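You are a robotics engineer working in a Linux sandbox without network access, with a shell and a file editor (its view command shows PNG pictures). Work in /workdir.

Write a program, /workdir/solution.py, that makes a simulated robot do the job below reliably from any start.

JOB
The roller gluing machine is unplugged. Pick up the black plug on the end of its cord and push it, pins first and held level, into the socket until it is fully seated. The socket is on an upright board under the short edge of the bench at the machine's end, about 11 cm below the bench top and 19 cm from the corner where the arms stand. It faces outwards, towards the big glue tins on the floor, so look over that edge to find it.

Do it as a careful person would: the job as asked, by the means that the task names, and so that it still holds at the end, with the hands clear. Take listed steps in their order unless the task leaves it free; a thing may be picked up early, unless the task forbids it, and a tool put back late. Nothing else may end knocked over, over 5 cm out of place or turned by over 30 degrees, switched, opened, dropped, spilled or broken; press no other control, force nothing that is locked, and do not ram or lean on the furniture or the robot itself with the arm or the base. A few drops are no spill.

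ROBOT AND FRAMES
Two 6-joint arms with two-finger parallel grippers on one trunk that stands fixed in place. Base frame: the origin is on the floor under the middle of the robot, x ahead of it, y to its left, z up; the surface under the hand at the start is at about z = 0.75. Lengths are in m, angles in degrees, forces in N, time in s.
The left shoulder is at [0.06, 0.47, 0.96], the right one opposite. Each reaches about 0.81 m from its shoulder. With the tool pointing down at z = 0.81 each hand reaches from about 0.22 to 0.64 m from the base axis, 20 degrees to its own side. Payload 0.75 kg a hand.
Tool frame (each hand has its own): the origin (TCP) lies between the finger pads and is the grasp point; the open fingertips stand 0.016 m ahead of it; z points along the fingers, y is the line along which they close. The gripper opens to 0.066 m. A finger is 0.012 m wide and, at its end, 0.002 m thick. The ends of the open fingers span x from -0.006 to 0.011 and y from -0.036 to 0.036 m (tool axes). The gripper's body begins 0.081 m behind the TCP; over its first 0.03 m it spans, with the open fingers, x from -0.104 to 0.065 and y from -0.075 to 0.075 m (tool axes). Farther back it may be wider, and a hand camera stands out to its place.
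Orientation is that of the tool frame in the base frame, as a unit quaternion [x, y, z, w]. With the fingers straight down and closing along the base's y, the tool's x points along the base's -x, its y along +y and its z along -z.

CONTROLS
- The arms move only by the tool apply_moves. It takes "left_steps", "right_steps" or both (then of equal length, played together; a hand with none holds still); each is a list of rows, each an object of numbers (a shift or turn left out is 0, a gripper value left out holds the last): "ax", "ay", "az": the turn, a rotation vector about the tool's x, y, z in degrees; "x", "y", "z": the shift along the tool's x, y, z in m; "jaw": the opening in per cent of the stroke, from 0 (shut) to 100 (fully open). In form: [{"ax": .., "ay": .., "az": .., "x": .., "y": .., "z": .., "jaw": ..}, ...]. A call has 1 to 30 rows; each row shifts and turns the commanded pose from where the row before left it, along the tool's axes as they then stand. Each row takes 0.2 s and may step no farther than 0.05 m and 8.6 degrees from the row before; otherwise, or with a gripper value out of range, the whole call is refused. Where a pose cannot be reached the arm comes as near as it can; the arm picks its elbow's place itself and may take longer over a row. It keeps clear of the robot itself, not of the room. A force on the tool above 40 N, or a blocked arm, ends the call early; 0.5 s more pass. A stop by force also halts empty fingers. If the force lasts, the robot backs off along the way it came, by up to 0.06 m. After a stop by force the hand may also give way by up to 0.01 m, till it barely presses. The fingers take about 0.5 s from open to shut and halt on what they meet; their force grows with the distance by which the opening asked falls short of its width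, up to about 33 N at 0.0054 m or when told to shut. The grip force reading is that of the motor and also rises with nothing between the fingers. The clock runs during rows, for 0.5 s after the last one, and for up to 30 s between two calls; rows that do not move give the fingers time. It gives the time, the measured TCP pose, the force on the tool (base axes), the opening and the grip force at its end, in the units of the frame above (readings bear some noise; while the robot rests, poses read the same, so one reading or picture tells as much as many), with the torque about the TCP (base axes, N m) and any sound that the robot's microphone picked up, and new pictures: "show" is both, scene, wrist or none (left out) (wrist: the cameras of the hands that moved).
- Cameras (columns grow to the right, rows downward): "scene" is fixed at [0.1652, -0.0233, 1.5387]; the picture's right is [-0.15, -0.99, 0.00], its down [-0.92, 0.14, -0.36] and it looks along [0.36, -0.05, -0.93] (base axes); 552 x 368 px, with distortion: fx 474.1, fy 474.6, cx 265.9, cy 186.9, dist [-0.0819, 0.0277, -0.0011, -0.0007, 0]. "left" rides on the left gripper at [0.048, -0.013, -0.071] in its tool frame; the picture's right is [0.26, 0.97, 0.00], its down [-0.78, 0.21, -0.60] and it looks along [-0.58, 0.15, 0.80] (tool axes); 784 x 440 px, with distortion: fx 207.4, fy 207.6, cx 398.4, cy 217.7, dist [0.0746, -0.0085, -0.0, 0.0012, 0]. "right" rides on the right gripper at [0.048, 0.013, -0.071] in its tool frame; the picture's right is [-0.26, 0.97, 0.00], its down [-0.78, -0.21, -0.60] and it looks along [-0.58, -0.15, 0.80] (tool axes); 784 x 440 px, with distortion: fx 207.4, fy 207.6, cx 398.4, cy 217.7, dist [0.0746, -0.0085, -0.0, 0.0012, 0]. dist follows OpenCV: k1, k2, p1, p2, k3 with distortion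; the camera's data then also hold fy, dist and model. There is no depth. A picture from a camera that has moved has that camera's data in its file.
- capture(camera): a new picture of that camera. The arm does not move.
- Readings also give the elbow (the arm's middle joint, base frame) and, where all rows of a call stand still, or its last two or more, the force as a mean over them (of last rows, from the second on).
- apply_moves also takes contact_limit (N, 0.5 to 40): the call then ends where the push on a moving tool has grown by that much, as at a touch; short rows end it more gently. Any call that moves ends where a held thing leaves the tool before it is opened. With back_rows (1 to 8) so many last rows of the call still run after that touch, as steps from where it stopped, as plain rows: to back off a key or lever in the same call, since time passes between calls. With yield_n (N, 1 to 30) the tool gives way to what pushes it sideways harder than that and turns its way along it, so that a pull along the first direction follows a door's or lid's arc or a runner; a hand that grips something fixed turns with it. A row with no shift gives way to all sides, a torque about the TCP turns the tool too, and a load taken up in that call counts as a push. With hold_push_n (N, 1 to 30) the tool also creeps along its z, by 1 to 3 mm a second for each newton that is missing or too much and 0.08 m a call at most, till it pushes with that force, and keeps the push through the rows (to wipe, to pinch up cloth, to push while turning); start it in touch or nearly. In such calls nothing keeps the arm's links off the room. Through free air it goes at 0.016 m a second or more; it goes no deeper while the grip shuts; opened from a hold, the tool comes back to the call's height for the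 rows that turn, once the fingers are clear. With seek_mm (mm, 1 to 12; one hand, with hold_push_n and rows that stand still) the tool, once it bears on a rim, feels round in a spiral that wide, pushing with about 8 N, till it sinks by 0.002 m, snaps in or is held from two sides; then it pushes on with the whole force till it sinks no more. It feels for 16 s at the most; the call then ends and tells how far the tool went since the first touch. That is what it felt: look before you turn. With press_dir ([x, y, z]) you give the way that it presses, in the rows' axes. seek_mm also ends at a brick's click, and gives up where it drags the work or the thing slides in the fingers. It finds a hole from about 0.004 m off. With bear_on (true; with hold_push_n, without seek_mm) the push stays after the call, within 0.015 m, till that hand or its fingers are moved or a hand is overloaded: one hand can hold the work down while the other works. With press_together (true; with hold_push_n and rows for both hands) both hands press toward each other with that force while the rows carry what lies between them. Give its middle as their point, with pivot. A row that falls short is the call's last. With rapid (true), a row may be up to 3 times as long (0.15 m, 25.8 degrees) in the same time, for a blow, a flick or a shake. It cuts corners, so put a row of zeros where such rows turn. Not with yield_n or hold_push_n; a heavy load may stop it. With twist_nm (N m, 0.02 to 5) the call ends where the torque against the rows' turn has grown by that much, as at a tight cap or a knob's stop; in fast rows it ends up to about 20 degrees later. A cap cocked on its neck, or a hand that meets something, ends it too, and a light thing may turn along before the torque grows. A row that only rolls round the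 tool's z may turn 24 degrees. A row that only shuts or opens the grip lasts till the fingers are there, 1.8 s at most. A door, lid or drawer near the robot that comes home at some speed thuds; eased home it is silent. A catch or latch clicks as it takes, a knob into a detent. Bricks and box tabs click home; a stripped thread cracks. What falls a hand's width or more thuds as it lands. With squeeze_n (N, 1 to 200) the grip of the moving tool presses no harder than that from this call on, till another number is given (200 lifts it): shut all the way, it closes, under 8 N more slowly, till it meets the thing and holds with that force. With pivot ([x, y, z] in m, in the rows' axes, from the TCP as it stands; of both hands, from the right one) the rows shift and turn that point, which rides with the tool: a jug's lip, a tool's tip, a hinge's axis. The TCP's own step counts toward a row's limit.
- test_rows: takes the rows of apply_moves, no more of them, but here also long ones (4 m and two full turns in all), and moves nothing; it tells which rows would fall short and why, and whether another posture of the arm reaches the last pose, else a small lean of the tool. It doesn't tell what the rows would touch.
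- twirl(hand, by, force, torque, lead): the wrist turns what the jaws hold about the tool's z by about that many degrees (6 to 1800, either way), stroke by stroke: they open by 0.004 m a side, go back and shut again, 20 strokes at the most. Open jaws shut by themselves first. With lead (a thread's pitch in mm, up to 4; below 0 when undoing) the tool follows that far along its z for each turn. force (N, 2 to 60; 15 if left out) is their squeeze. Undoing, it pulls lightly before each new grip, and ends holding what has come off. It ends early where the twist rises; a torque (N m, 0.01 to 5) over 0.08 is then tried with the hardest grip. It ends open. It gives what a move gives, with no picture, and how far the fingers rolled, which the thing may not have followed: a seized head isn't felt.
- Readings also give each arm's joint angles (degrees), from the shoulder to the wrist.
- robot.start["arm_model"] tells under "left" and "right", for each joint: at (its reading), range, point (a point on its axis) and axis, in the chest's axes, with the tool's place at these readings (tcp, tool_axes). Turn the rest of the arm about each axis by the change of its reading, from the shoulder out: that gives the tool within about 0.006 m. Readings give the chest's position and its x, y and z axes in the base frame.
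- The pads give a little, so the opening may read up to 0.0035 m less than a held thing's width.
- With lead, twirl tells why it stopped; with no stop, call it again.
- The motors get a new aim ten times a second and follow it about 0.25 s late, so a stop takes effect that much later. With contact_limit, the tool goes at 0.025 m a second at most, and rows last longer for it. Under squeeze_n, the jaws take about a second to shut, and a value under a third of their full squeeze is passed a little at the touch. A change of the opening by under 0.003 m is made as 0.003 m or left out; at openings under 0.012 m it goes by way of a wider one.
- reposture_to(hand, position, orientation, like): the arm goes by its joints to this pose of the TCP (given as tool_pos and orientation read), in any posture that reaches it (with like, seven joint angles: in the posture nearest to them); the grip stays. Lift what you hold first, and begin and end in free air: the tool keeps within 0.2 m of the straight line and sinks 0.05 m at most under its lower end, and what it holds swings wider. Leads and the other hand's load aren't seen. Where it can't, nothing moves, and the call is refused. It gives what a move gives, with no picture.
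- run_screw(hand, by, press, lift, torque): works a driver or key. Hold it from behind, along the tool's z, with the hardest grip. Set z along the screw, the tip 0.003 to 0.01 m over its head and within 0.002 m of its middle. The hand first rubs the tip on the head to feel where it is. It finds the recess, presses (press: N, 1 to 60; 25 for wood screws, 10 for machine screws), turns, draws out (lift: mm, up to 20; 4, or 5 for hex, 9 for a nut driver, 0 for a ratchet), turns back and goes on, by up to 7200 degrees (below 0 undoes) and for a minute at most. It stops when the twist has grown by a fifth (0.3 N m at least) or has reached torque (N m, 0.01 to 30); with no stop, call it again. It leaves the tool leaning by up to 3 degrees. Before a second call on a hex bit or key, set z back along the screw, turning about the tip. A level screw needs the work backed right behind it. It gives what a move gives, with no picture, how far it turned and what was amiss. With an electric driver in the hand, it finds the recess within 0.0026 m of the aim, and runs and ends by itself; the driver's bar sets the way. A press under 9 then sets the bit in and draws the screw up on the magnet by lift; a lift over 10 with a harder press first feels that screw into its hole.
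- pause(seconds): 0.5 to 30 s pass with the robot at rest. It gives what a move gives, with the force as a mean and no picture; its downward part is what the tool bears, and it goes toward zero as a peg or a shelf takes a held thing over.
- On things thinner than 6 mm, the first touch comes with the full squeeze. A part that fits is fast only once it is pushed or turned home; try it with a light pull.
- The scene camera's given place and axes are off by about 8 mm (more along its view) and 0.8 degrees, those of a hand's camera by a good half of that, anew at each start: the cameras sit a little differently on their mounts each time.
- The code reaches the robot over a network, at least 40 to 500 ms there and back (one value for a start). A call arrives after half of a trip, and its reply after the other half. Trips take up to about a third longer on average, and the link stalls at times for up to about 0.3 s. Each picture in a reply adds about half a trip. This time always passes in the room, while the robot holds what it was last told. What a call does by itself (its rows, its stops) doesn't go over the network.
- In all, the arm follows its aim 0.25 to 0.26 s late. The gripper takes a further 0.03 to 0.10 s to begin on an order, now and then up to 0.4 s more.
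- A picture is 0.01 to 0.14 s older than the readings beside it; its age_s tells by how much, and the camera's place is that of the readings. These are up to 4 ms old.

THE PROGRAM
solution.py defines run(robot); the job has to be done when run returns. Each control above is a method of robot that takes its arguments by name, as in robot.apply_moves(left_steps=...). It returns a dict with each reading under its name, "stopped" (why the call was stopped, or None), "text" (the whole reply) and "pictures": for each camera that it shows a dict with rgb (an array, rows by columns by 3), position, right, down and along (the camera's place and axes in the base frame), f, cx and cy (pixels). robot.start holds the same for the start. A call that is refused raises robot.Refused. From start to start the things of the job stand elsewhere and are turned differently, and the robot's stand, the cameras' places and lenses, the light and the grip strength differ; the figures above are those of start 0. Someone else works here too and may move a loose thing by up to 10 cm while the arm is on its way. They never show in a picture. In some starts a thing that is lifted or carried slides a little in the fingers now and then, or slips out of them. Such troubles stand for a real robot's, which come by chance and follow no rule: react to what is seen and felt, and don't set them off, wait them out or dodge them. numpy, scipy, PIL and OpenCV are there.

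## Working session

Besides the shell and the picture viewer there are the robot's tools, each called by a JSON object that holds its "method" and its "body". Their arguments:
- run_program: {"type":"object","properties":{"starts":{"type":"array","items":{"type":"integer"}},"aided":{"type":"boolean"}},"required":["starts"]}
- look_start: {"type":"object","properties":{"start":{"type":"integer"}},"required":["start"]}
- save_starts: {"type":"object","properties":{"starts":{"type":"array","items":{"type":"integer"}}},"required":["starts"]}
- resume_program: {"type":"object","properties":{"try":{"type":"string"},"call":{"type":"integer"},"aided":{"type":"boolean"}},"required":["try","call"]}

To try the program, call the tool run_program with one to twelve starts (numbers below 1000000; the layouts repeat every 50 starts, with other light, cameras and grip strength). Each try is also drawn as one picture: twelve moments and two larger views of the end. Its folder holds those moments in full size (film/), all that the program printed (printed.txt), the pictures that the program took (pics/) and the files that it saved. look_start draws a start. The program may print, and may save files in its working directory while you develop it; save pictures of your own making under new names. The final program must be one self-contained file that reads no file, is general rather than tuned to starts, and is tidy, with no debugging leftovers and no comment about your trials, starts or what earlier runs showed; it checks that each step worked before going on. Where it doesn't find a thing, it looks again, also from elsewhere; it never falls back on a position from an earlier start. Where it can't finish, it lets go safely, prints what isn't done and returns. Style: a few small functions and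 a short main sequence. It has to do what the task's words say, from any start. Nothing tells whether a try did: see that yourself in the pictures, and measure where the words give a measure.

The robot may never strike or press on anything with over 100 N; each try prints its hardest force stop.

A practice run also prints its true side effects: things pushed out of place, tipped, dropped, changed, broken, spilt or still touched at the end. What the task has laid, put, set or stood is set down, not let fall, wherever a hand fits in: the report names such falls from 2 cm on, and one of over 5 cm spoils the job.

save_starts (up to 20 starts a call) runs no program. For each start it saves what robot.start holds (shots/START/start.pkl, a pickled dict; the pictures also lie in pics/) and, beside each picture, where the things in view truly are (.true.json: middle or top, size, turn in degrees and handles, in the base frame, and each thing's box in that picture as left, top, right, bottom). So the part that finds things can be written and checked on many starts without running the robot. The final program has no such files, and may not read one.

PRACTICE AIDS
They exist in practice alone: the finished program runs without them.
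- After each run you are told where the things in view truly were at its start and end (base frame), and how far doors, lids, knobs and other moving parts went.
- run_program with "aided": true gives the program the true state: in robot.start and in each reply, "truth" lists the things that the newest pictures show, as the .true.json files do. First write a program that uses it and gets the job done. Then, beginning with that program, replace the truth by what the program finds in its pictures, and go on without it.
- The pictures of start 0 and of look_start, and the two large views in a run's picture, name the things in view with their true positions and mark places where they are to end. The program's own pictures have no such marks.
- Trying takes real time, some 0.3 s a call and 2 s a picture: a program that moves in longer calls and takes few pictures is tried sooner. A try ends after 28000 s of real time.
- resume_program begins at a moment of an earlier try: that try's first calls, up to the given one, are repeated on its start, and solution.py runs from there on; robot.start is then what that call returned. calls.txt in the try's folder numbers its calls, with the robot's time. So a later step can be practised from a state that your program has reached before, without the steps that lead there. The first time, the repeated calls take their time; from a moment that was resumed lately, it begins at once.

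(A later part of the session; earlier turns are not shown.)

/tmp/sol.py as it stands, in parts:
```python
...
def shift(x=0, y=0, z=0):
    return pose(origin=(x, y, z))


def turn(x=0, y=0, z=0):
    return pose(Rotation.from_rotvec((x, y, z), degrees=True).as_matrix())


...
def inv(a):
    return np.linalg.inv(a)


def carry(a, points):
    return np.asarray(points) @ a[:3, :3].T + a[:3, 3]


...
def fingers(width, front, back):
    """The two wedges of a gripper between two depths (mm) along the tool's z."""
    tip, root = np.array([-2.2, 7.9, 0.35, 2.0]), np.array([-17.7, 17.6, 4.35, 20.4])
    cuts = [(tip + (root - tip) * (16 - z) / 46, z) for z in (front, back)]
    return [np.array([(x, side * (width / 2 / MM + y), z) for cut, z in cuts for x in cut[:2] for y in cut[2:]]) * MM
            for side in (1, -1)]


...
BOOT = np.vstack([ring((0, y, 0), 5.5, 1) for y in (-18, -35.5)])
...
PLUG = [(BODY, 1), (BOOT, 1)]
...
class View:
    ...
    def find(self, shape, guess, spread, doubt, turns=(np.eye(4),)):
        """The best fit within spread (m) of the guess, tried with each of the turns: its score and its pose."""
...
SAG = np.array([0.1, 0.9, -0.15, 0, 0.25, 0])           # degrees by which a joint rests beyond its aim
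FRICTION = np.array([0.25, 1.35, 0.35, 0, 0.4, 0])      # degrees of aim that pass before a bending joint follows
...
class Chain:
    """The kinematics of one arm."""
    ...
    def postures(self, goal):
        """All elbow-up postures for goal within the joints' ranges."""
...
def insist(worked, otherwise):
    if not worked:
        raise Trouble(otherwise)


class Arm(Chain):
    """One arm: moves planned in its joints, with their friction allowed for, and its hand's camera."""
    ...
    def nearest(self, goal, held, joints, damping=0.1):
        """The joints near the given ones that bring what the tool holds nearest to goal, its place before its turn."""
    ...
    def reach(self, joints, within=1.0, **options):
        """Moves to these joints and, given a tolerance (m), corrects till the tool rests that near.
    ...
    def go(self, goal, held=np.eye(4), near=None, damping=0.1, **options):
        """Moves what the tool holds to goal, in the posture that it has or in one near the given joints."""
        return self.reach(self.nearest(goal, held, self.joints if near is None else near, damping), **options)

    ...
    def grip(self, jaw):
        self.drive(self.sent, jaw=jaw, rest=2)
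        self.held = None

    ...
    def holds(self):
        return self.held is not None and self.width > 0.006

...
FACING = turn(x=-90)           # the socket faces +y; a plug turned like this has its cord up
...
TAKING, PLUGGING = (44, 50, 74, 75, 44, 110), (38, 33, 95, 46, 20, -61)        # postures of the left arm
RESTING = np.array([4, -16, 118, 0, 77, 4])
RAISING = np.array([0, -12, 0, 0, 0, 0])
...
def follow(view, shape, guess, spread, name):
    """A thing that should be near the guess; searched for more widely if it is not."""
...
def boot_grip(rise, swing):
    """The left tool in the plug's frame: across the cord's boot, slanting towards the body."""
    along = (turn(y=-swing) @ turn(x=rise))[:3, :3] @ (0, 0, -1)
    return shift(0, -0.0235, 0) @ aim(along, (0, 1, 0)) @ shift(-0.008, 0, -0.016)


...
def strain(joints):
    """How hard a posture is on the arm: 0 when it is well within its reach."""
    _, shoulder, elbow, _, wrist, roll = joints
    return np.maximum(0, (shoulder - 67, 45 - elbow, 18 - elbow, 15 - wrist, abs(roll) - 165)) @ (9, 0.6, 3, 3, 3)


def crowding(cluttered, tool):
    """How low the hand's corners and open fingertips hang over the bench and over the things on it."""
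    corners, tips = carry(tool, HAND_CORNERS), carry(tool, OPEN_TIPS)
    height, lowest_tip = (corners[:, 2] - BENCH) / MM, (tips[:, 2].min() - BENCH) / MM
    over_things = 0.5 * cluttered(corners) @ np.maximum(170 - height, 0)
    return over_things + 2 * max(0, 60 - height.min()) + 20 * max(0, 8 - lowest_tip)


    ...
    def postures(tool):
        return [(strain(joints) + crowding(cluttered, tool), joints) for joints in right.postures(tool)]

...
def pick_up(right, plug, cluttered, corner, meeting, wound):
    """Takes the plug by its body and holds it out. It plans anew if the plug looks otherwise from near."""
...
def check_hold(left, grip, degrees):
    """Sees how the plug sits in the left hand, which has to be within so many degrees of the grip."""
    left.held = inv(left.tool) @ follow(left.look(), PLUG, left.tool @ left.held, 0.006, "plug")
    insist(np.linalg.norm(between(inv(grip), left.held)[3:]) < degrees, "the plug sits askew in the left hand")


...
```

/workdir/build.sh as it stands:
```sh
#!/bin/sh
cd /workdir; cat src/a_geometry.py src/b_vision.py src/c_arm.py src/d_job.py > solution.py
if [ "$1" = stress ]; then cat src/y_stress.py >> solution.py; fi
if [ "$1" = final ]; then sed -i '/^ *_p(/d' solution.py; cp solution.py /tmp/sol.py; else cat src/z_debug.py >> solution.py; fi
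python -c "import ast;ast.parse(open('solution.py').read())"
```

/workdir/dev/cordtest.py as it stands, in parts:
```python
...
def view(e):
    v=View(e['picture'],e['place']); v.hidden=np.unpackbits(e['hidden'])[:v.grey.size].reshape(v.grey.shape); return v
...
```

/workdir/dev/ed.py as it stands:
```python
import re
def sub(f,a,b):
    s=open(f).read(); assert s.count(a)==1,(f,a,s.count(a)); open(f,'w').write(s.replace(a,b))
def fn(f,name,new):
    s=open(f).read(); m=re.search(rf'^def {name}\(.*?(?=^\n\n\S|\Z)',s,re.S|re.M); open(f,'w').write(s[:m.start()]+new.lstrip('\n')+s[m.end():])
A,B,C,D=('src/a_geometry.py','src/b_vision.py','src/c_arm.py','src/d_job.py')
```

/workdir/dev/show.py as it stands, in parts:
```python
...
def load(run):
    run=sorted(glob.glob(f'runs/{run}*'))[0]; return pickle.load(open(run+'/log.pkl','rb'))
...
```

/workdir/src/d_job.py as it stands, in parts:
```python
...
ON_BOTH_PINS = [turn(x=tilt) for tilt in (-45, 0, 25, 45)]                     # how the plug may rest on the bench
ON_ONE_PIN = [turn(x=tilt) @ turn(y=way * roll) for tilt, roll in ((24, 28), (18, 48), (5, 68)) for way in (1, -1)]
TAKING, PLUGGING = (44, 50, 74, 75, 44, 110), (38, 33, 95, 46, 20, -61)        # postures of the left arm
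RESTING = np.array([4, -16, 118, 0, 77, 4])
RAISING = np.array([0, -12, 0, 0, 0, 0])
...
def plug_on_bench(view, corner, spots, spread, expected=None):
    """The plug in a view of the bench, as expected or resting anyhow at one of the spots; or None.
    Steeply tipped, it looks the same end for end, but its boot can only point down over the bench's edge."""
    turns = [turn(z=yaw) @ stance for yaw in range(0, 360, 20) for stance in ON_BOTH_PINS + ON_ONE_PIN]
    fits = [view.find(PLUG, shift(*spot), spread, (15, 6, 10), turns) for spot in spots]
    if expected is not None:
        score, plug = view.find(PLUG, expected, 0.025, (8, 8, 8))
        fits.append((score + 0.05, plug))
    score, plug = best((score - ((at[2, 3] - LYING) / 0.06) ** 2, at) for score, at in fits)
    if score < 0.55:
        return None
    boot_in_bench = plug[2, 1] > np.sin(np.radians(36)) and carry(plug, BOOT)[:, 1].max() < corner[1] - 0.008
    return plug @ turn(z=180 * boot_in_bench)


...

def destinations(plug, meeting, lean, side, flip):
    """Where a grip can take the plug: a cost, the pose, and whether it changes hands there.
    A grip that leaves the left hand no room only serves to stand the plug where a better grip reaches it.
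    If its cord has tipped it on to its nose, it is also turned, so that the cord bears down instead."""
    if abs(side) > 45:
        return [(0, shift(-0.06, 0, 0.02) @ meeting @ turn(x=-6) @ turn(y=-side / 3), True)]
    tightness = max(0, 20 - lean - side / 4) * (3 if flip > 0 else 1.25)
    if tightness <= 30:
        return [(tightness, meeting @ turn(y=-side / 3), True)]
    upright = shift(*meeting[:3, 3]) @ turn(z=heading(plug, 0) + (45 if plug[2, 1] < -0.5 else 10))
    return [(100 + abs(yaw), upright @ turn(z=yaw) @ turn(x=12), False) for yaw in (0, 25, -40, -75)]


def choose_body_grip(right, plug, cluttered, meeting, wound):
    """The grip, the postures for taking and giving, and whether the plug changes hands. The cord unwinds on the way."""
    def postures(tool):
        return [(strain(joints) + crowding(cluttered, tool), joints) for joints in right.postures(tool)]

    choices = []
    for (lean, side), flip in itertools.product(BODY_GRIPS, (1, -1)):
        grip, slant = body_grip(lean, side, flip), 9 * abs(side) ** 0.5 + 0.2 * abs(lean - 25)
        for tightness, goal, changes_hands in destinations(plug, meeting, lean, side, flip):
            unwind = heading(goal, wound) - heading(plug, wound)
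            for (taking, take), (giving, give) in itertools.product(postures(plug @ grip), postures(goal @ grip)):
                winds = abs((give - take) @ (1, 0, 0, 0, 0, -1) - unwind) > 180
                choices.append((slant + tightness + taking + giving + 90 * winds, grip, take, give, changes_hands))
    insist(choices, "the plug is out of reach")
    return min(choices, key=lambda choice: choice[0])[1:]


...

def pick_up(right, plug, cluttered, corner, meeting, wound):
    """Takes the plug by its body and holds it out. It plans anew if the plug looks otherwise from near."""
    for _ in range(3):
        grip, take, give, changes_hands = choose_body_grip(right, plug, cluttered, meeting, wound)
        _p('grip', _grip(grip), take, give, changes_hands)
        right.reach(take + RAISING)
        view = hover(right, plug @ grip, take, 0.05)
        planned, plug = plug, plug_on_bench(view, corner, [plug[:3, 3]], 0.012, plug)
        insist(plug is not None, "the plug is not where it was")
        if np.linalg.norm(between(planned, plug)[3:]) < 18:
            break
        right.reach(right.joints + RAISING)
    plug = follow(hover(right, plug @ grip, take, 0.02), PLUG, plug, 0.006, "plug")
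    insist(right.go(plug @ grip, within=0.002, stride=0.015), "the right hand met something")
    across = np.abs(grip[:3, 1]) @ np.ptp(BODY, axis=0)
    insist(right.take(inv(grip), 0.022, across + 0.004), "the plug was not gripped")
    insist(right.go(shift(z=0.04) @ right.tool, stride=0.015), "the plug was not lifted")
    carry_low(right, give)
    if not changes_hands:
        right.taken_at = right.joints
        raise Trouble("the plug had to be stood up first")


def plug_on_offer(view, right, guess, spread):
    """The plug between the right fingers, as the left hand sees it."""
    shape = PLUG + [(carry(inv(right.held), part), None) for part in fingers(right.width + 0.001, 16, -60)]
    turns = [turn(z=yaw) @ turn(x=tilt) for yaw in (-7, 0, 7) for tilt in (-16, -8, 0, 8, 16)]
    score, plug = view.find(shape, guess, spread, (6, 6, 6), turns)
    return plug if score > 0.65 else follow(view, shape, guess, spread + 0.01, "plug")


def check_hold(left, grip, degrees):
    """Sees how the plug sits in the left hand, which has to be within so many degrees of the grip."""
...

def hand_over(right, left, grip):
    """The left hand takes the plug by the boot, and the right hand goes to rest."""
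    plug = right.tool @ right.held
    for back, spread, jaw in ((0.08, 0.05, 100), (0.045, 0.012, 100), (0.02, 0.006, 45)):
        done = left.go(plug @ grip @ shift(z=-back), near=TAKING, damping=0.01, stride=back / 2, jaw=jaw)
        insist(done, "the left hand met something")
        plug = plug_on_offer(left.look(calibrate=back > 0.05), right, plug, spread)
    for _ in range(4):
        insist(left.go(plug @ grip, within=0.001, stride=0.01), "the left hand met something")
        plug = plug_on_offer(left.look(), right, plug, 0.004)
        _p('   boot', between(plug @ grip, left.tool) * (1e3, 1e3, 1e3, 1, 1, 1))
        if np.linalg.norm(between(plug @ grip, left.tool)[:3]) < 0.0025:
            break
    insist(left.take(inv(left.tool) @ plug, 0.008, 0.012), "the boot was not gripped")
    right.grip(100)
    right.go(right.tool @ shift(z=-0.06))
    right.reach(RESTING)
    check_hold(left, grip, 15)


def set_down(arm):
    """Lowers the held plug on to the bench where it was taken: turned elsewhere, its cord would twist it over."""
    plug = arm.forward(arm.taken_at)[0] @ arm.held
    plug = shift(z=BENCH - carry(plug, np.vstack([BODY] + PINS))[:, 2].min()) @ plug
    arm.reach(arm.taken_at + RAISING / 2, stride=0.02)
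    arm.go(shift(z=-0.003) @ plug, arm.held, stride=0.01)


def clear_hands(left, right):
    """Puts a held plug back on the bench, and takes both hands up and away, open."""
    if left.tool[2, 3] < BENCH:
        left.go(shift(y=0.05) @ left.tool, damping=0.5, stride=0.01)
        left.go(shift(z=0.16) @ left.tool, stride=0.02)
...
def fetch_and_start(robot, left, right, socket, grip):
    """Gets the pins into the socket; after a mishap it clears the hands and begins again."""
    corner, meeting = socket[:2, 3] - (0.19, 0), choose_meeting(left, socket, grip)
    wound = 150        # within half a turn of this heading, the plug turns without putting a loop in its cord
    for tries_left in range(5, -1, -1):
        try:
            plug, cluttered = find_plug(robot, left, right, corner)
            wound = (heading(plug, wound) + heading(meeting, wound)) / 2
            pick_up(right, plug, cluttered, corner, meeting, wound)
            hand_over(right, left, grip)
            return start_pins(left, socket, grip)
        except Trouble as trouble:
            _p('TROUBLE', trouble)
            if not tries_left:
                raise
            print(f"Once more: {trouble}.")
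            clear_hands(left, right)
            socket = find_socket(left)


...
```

View /tmp/a.png

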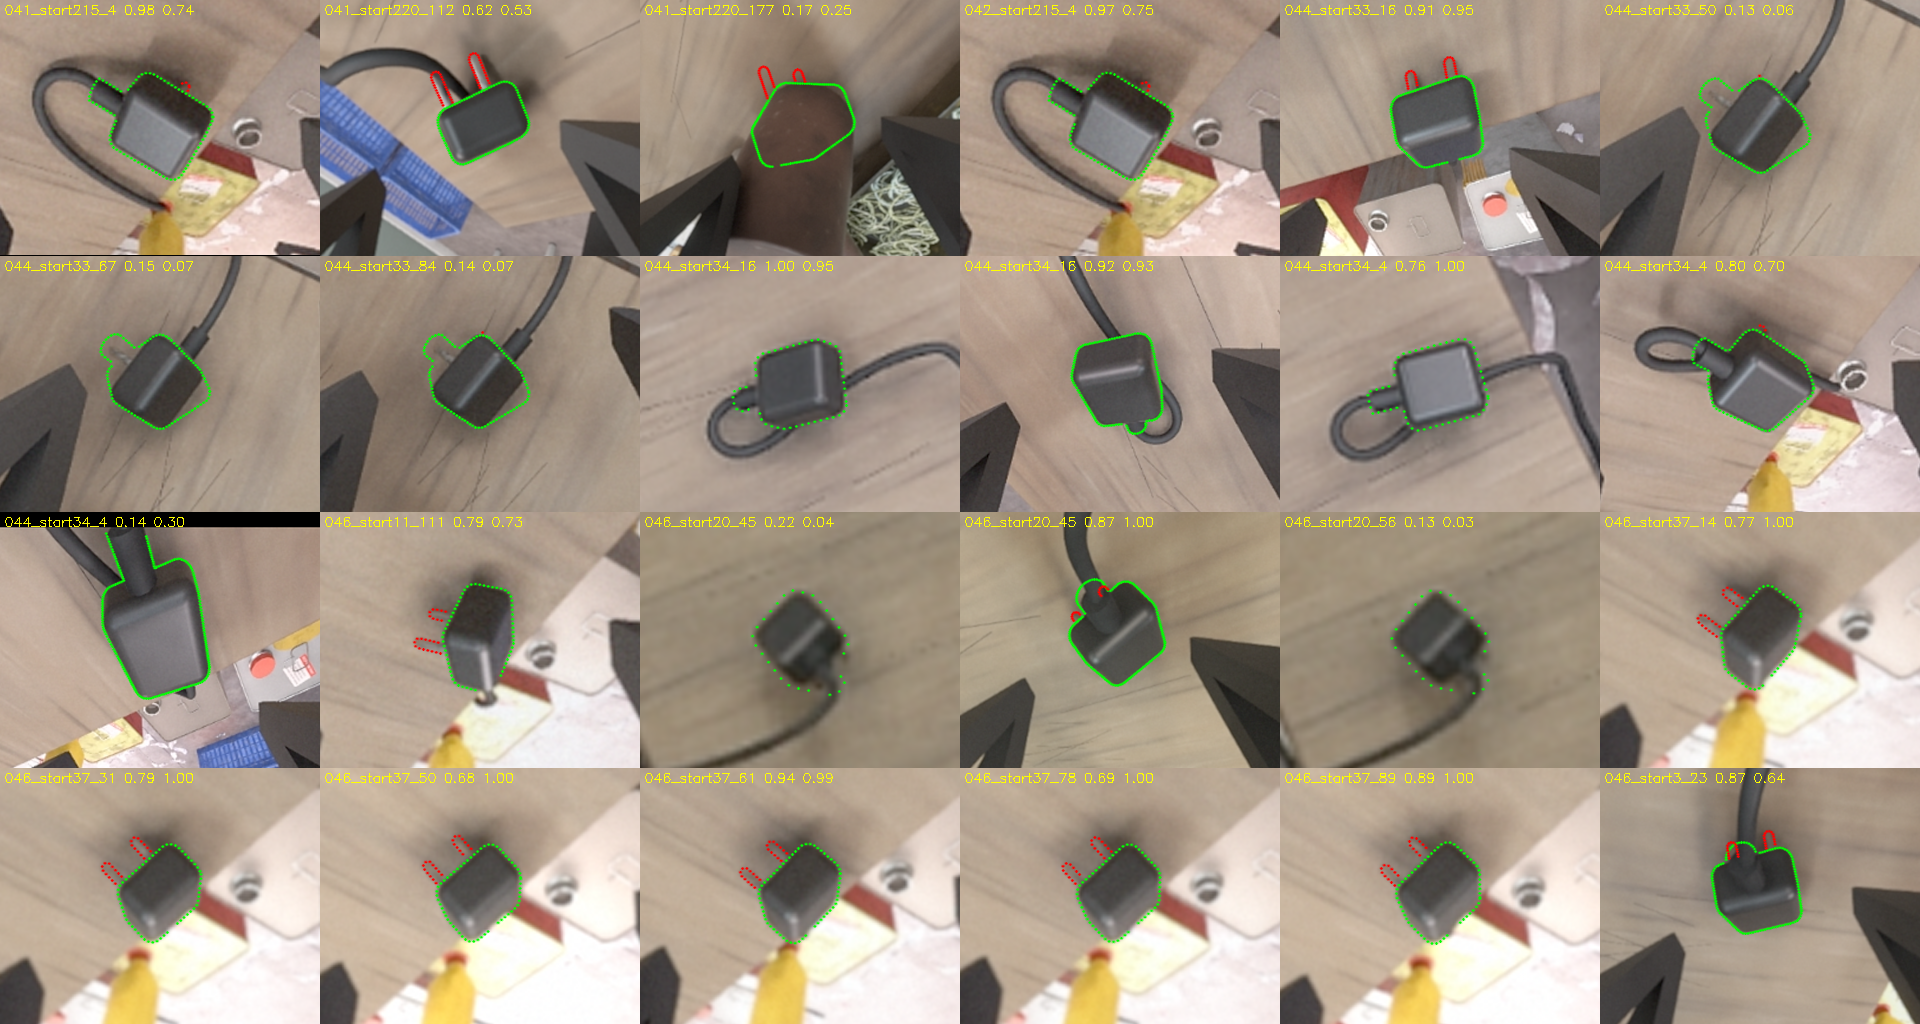

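```bash
cd /workdir && cat > /tmp/t.py <<'E'
import pickle,sys,time,glob,numpy as np,json
exec(open('/tmp/sol.py').read()); np.set_printoptions(precision=0,suppress=True,linewidth=200)
st=pickle.load(open('shots/0/start.pkl','rb')); L=Chain(st,'left'); L.lead=np.array([FRICTION,-FRICTION])-SAG
for x in (0.43,0.48,0.53):
  for y in (0.048,-0.002,-0.052):
    s=shift(x,y,0.64)@FACING
    print(x,y,*[Arm.nearest(L,s@shift(z=0.03)@boot_grip(*g),np.eye(4),PLUGGING,0.01) for g in ((50,30),(46,35),(43,42))])
for n in range(40):
    f=glob.glob(f'shots/{n}/pics/*scene.true.json')[0]; T=json.load(open(f)); T=T if isinstance(T,list) else T.get('things',T)
    t=[x for x in T if x['name']=='roller gluing machine plug'][0]
    plug=shift(*t['centre'][:2],0.781)@turn(z=t['yaw'])@turn(x=t['tilt']*(-1 if n in(3,8) else 1))
    o=[L.postures(plug@boot_grip(*g))[:1] for g in ((50,30),(46,35),(43,42))]
    if any(o): print(n,t['yaw'],t['tilt'],*[a[0] if a else '-' for a in o])
E
python /tmp/t.py
```

```text
0.43 0.048 [ 42.  52. 101. -46. -16.  31.] [ 44.  52. 104. -23. -20.  13.] [ 46.  53. 105.  -3. -25.   2.]
0.43 -0.002 [ 47.  55.  91. -55. -10.  45.] [ 48.  55.  94. -19. -14.  14.] [ 51.  56.  96.   7. -19.  -4.]
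0.43 -0.052 [ 51.  59.  80.  77.   6. -84.] [ 53.  59.  83. -14.  -7.  12.] [ 55.  60.  85.  24. -12. -19.]
0.48 0.048 [  38.   55.   90.  104.   14. -121.] [ 39.  55.  94. -43. -16.  30.] [ 41.  55.  96. -15. -19.  10.]
0.48 -0.002 [ 43.  59.  81.  81.  11. -94.] [ 44.  59.  84. -49. -10.  40.] [ 46.  59.  87.  -7. -13.   5.]
0.48 -0.052 [ 47.  64.  68.  46.  12. -55.] [ 48.  64.  72.  84.   5. -89.] [ 50.  63.  75.  17.  -5. -16.]
0.53 0.048 [  34.   60.   78. -105.  -17.   86.] [ 35.  60.  82. -73. -14.  58.] [ 37.  59.  85. -35. -14.  27.]
0.53 -0.002 [ 39.  65.  67.  54.  17. -69.] [ 40.  64.  72.  82.  11. -93.] [  42.   63.   75.  137.    7. -141.]
0.53 -0.052 [ 44.  70.  58.  37.  11. -48.] [ 44.  70.  59.  42.  11. -50.] [ 46.  69.  62.  38.   3. -40.]
1 -123.0 4 [ 52.  53.  81. 172.  14.  42.] [ 50.  53.  80. 142.  15.  74.] [ 48.  54.  79. -56. -20. -86.]
3 -55.0 45 [ 60.  62.  37. -11.  63. -60.] [ 59.  57.  49. -10.  52. -56.] [ 59.  52.  59. -12.  40. -50.]
4 -125.0 1 [ 48.  51.  83. 142.  14.  68.] [ 45.  52.  81. -64. -17. -84.] [ 43.  53.  79. -74. -24. -71.]
8 -54.0 45 [ 63.  51.  60. -14.  53. -52.] [ 62.  47.  67. -14.  44. -49.] [ 62.  44.  75. -18.  34. -40.]
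13 -163.0 1 [ 45.  51.  83. -91. -40. -85.] [ 44.  53.  78.  80.  45. 107.] [ 43.  56.  72.  75.  53. 116.]
17 -167.0 5 [ 43.  53.  83. -89. -46. -92.] [ 42.  55.  78. -97. -50. -81.] [ 41.  58.  71.  78.  57. 109.]
19 -99.0 4 [ 70.  56.  74. -95.  34. -26.] [  69.   54.   77. -103.   28.  -16.] [  67.   53.   81. -121.   24.    5.]
20 -84.0 30 - [  87.   67.   74. -101.   71.   -9.] [  86.   64.   81. -109.   68.    2.]
26 -157.0 7 [  43.   70.   48. -101.  -40.  -67.] - -
30 -153.0 45 [ 41.  69.  93. 140.  85.  32.] [ 39.  68.  92. 132.  83.  39.] [ 37.  69.  88. 125.  82.  47.]
33 175.0 4 - [ 39.  70.  44.  63.  73. 114.] -
39 -141.0 4 [ 62.  44. 102. 160.  28.  47.] [ 60.  44. 101. 144.  28.  65.] [  57.   46.   99.  -50.  -32. -100.]
```

```bash
cd /workdir && python - <<'E'
exec(open('dev/ed.py').read())
sub(D,'''ON_ONE_PIN = [turn(x=tilt) @ turn(y=way * roll) for tilt, roll in ((24, 28), (18, 48), (5, 68)) for way in (1, -1)]
''','''ON_ONE_PIN = [turn(x=tilt) @ turn(y=way * roll)
              for tilt, roll in ((24, 28), (18, 48), (5, 68), (-32, 35)) for way in (1, -1)]
''')
sub(D,'''    boot_in_bench = plug[2, 1] > np.sin(np.radians(36)) and carry(plug, BOOT)[:, 1].max() < corner[1] - 0.008
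''','''    _, tilt, roll = Rotation.from_matrix(plug[:3, :3]).as_euler("ZXY", degrees=True)
    boot_in_bench = tilt + abs(roll) / 4 > 36 and carry(plug, BOOT)[:, 1].max() < corner[1] - 0.008
''')
sub(D,"(45 if plug[2, 1] < -0.5 else 10))","(75 if cord_up(plug) else 10))")
sub(D,"for yaw in (0, 25, -40, -75)]","for yaw in (0, -20, 30, -60)]")
sub(D,'''def destinations(''','''def cord_up(plug):
    return plug[2, 1] < -0.4


def destinations(''')
sub(D,'''    def postures(tool):
        return [(strain(joints) + crowding(cluttered, tool), joints) for joints in right.postures(tool)]

''','')
sub(D,'''def cord_up(''','''def rated_postures(arm, tool, cluttered):
    return [(strain(joints) + crowding(cluttered, tool), joints) for joints in arm.postures(tool)]


def cord_up(''')
sub(D,'''            for (taking, take), (giving, give) in itertools.product(postures(plug @ grip), postures(goal @ grip)):
''','''            ends = [rated_postures(right, at @ grip, cluttered) for at in (plug, goal)]
            for (taking, take), (giving, give) in itertools.product(*ends):
''')
fn(D,'plug_on_offer','''
def plug_on_offer(view, right, guess, spread):
    """The plug between the right fingers or on the bench, as the left hand sees it."""
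    in_front = fingers(right.width + 0.001, 16, -60) if right.holds() else []
    shape = PLUG + [(carry(inv(right.held), part), None) for part in in_front]
    turns = [turn(z=yaw) @ turn(x=tilt) for yaw in (-7, 0, 7) for tilt in (-16, -8, 0, 8, 16)]
    score, plug = view.find(shape, guess, spread, (6, 6, 6), turns)
    return plug if score > 0.65 else follow(view, shape, guess, spread + 0.01, "plug")
''')
sub(D,'''def hand_over(right, left, grip):
    """The left hand takes the plug by the boot, and the right hand goes to rest."""
    plug = right.tool @ right.held
''','''def take_boot(left, right, plug, grip, posture):
    """The left hand closes in on the plug, picture by picture, and takes it by the boot."""
''')
sub(D,"near=TAKING, damping=0.01, stride=back / 2","near=posture, damping=0.01, stride=back / 2")
sub(D,'''"the boot was not gripped")
    right.grip(100)
    right.go(right.tool @ shift(z=-0.06))
    right.reach(RESTING)
    check_hold(left, grip, 15)
''','''"the boot was not gripped")


def hand_over(right, left, grip):
    take_boot(left, right, right.tool @ right.held, grip, TAKING)
    right.grip(100)
    right.go(right.tool @ shift(z=-0.06))
    right.reach(RESTING)


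def take_directly(left, right, plug, cluttered, grip):
    """The left hand takes the plug off the bench if its boot points up within reach; tells whether it did."""
    postures = [joints for cost, joints in rated_postures(left, plug @ grip, cluttered) if cost < 40]
    if cord_up(plug) and postures:
        for arm, joints in ((right, RESTING), (left, left.joints + RAISING), (left, postures[0] + RAISING)):
            insist(arm.reach(joints), "a hand met something")
        take_boot(left, right, plug, grip, postures[0])
    return left.holds()
''')
sub(D,'''            pick_up(right, plug, cluttered, corner, meeting, wound)
            hand_over(right, left, grip)
''','''            if not take_directly(left, right, plug, cluttered, grip):
                pick_up(right, plug, cluttered, corner, meeting, wound)
                hand_over(right, left, grip)
            check_hold(left, grip, 15)
''')
sub(D,"range(5, -1, -1)","range(8, -1, -1)")
sub(D,'''    arm.reach(arm.taken_at + RAISING / 2, stride=0.02)
''','''    if np.abs(arm.joints - arm.taken_at).max() > 3:
        arm.reach(arm.taken_at + RAISING / 2, stride=0.02)
''')
E
./build.sh
```

```text
(no output)
```

{"method": "run_program", "body": {"starts": [3,8,53,58]}}

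```text
start 3: the program ran to its end; ended at 220 s after 108 calls; force stops 0; side effects: none; picture: runs/049_start3/film.png
truly, at the start (base frame, m): roller gluing machine plug middle [0.443, -0.06, 0.766], turned -55.0 degrees; socket middle [0.48, -0.002, 0.64], turned -180.0 degrees; wooden mallet middle [0.744, -0.316, 0.804], turned 151.0 degrees; roller gluing machine cord middle [0.576, 0.002, 0.661]; tangle of rubber bands middle [0.665, -0.12, 0.769], turned 105.0 degrees
truly, at the end (base frame, m): roller gluing machine plug middle [0.48, 0.012, 0.64], turned 0.0 degrees; socket middle [0.48, -0.002, 0.64], turned -180.0 degrees; roller gluing machine cord middle [0.601, 0.007, 0.578]; tangle of rubber bands middle [0.665, -0.12, 0.769], turned 105.0 degrees; tangle of rubber bands middle [0.723, -0.105, 0.769], turned 105.0 degrees; white work tray middle [0.615, -0.385, 0.765], turned 90.0 degrees; batch card middle [0.602, -0.57, 0.759], turned 99.0 degrees; glued block of batch cards middle [0.598, -0.575, 0.755], turned 92.0 degrees; wooden mallet middle [0.744, -0.316, 0.804], turned 151.0 degrees; tangle of rubber bands middle [0.687, -0.204, 0.769], turned 105.0 degrees; rubber band tin middle [0.716, -0.195, 0.769], turned 105.0 degrees; rubber stamp middle [0.595, -0.7, 0.79], turned 90.0 degrees
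Once more: the plug is not where it should be.
The plug is seated in the socket.

start 8: the program ran to its end; ended at 116 s after 63 calls; force stops 0; side effects: none; picture: runs/049_start8/film.png
truly, at the start (base frame, m): roller gluing machine plug middle [0.396, -0.041, 0.766], turned -54.0 degrees; socket middle [0.48, -0.002, 0.64], turned -180.0 degrees; roller gluing machine cord middle [0.558, 0.003, 0.661]; wooden mallet middle [0.744, -0.316, 0.804], turned 151.0 degrees; tangle of rubber bands middle [0.665, -0.12, 0.769], turned 105.0 degrees
truly, at the end (base frame, m): roller gluing machine plug middle [0.48, 0.012, 0.64], turned 1.0 degrees; socket middle [0.48, -0.002, 0.64], turned -180.0 degrees; roller gluing machine cord middle [0.602, 0.001, 0.575]; tangle of rubber bands middle [0.665, -0.12, 0.769], turned 105.0 degrees; tangle of rubber bands middle [0.723, -0.105, 0.769], turned 105.0 degrees; white work tray middle [0.615, -0.385, 0.765], turned 90.0 degrees; batch card middle [0.602, -0.57, 0.759], turned 99.0 degrees; glued block of batch cards middle [0.598, -0.575, 0.755], turned 92.0 degrees; wooden mallet middle [0.744, -0.316, 0.804], turned 151.0 degrees; tangle of rubber bands middle [0.687, -0.204, 0.769], turned 105.0 degrees; rubber band tin middle [0.716, -0.195, 0.769], turned 105.0 degrees; rubber stamp middle [0.595, -0.7, 0.79], turned 90.0 degrees; tangle of rubber bands middle [0.745, -0.187, 0.769], turned 105.0 degrees
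The plug is seated in the socket.

start 53: the program ran to its end; ended at 432 s after 234 calls; force stops 1, the hardest at 40 N; side effects: none; picture: runs/049_start53/film.png
truly, at the start (base frame, m): roller gluing machine plug middle [0.443, -0.06, 0.766], turned -55.0 degrees; socket middle [0.48, -0.002, 0.64], turned -180.0 degrees; roller gluing machine cord middle [0.576, 0.002, 0.661]
truly, at the end (base frame, m): roller gluing machine plug middle [0.48, 0.012, 0.64], turned -1.0 degrees; socket middle [0.48, -0.002, 0.64], turned -180.0 degrees; roller gluing machine cord middle [0.604, 0.012, 0.707]; tangle of rubber bands middle [0.665, -0.12, 0.769], turned 105.0 degrees; tangle of rubber bands middle [0.723, -0.105, 0.769], turned 105.0 degrees; white work tray middle [0.615, -0.385, 0.765], turned 90.0 degrees; batch card middle [0.602, -0.57, 0.759], turned 99.0 degrees; glued block of batch cards middle [0.598, -0.575, 0.755], turned 92.0 degrees; rubber band tin middle [0.716, -0.195, 0.769], turned 105.0 degrees; wooden mallet middle [0.762, -0.319, 0.803], turned 154.0 degrees
Once more: the plug is not where it should be.
Once more: the plug is not where it should be.
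Once more: the plug had to be stood up first.
Once more: the plug had to be stood up first.
The plug is seated in the socket.

start 58: the program ran to its end; ended at 122 s after 73 calls; force stops 0; side effects: none; picture: runs/049_start58/film.png
truly, at the start (base frame, m): roller gluing machine plug middle [0.396, -0.041, 0.766], turned -54.0 degrees; socket middle [0.48, -0.002, 0.64], turned -180.0 degrees
truly, at the end (base frame, m): roller gluing machine plug middle [0.48, 0.012, 0.64], turned 1.0 degrees; socket middle [0.48, -0.002, 0.64], turned -180.0 degrees; roller gluing machine cord middle [0.601, 0.001, 0.575]; tangle of rubber bands middle [0.665, -0.12, 0.769], turned 105.0 degrees; tangle of rubber bands middle [0.723, -0.105, 0.769], turned 105.0 degrees; white work tray middle [0.615, -0.385, 0.765], turned 90.0 degrees; batch card middle [0.602, -0.57, 0.759], turned 99.0 degrees; glued block of batch cards middle [0.598, -0.575, 0.755], turned 92.0 degrees; wooden mallet middle [0.744, -0.316, 0.804], turned 151.0 degrees; rubber band tin middle [0.716, -0.195, 0.769], turned 105.0 degrees; rubber stamp middle [0.595, -0.7, 0.79], turned 90.0 degrees
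The plug is seated in the socket.
```

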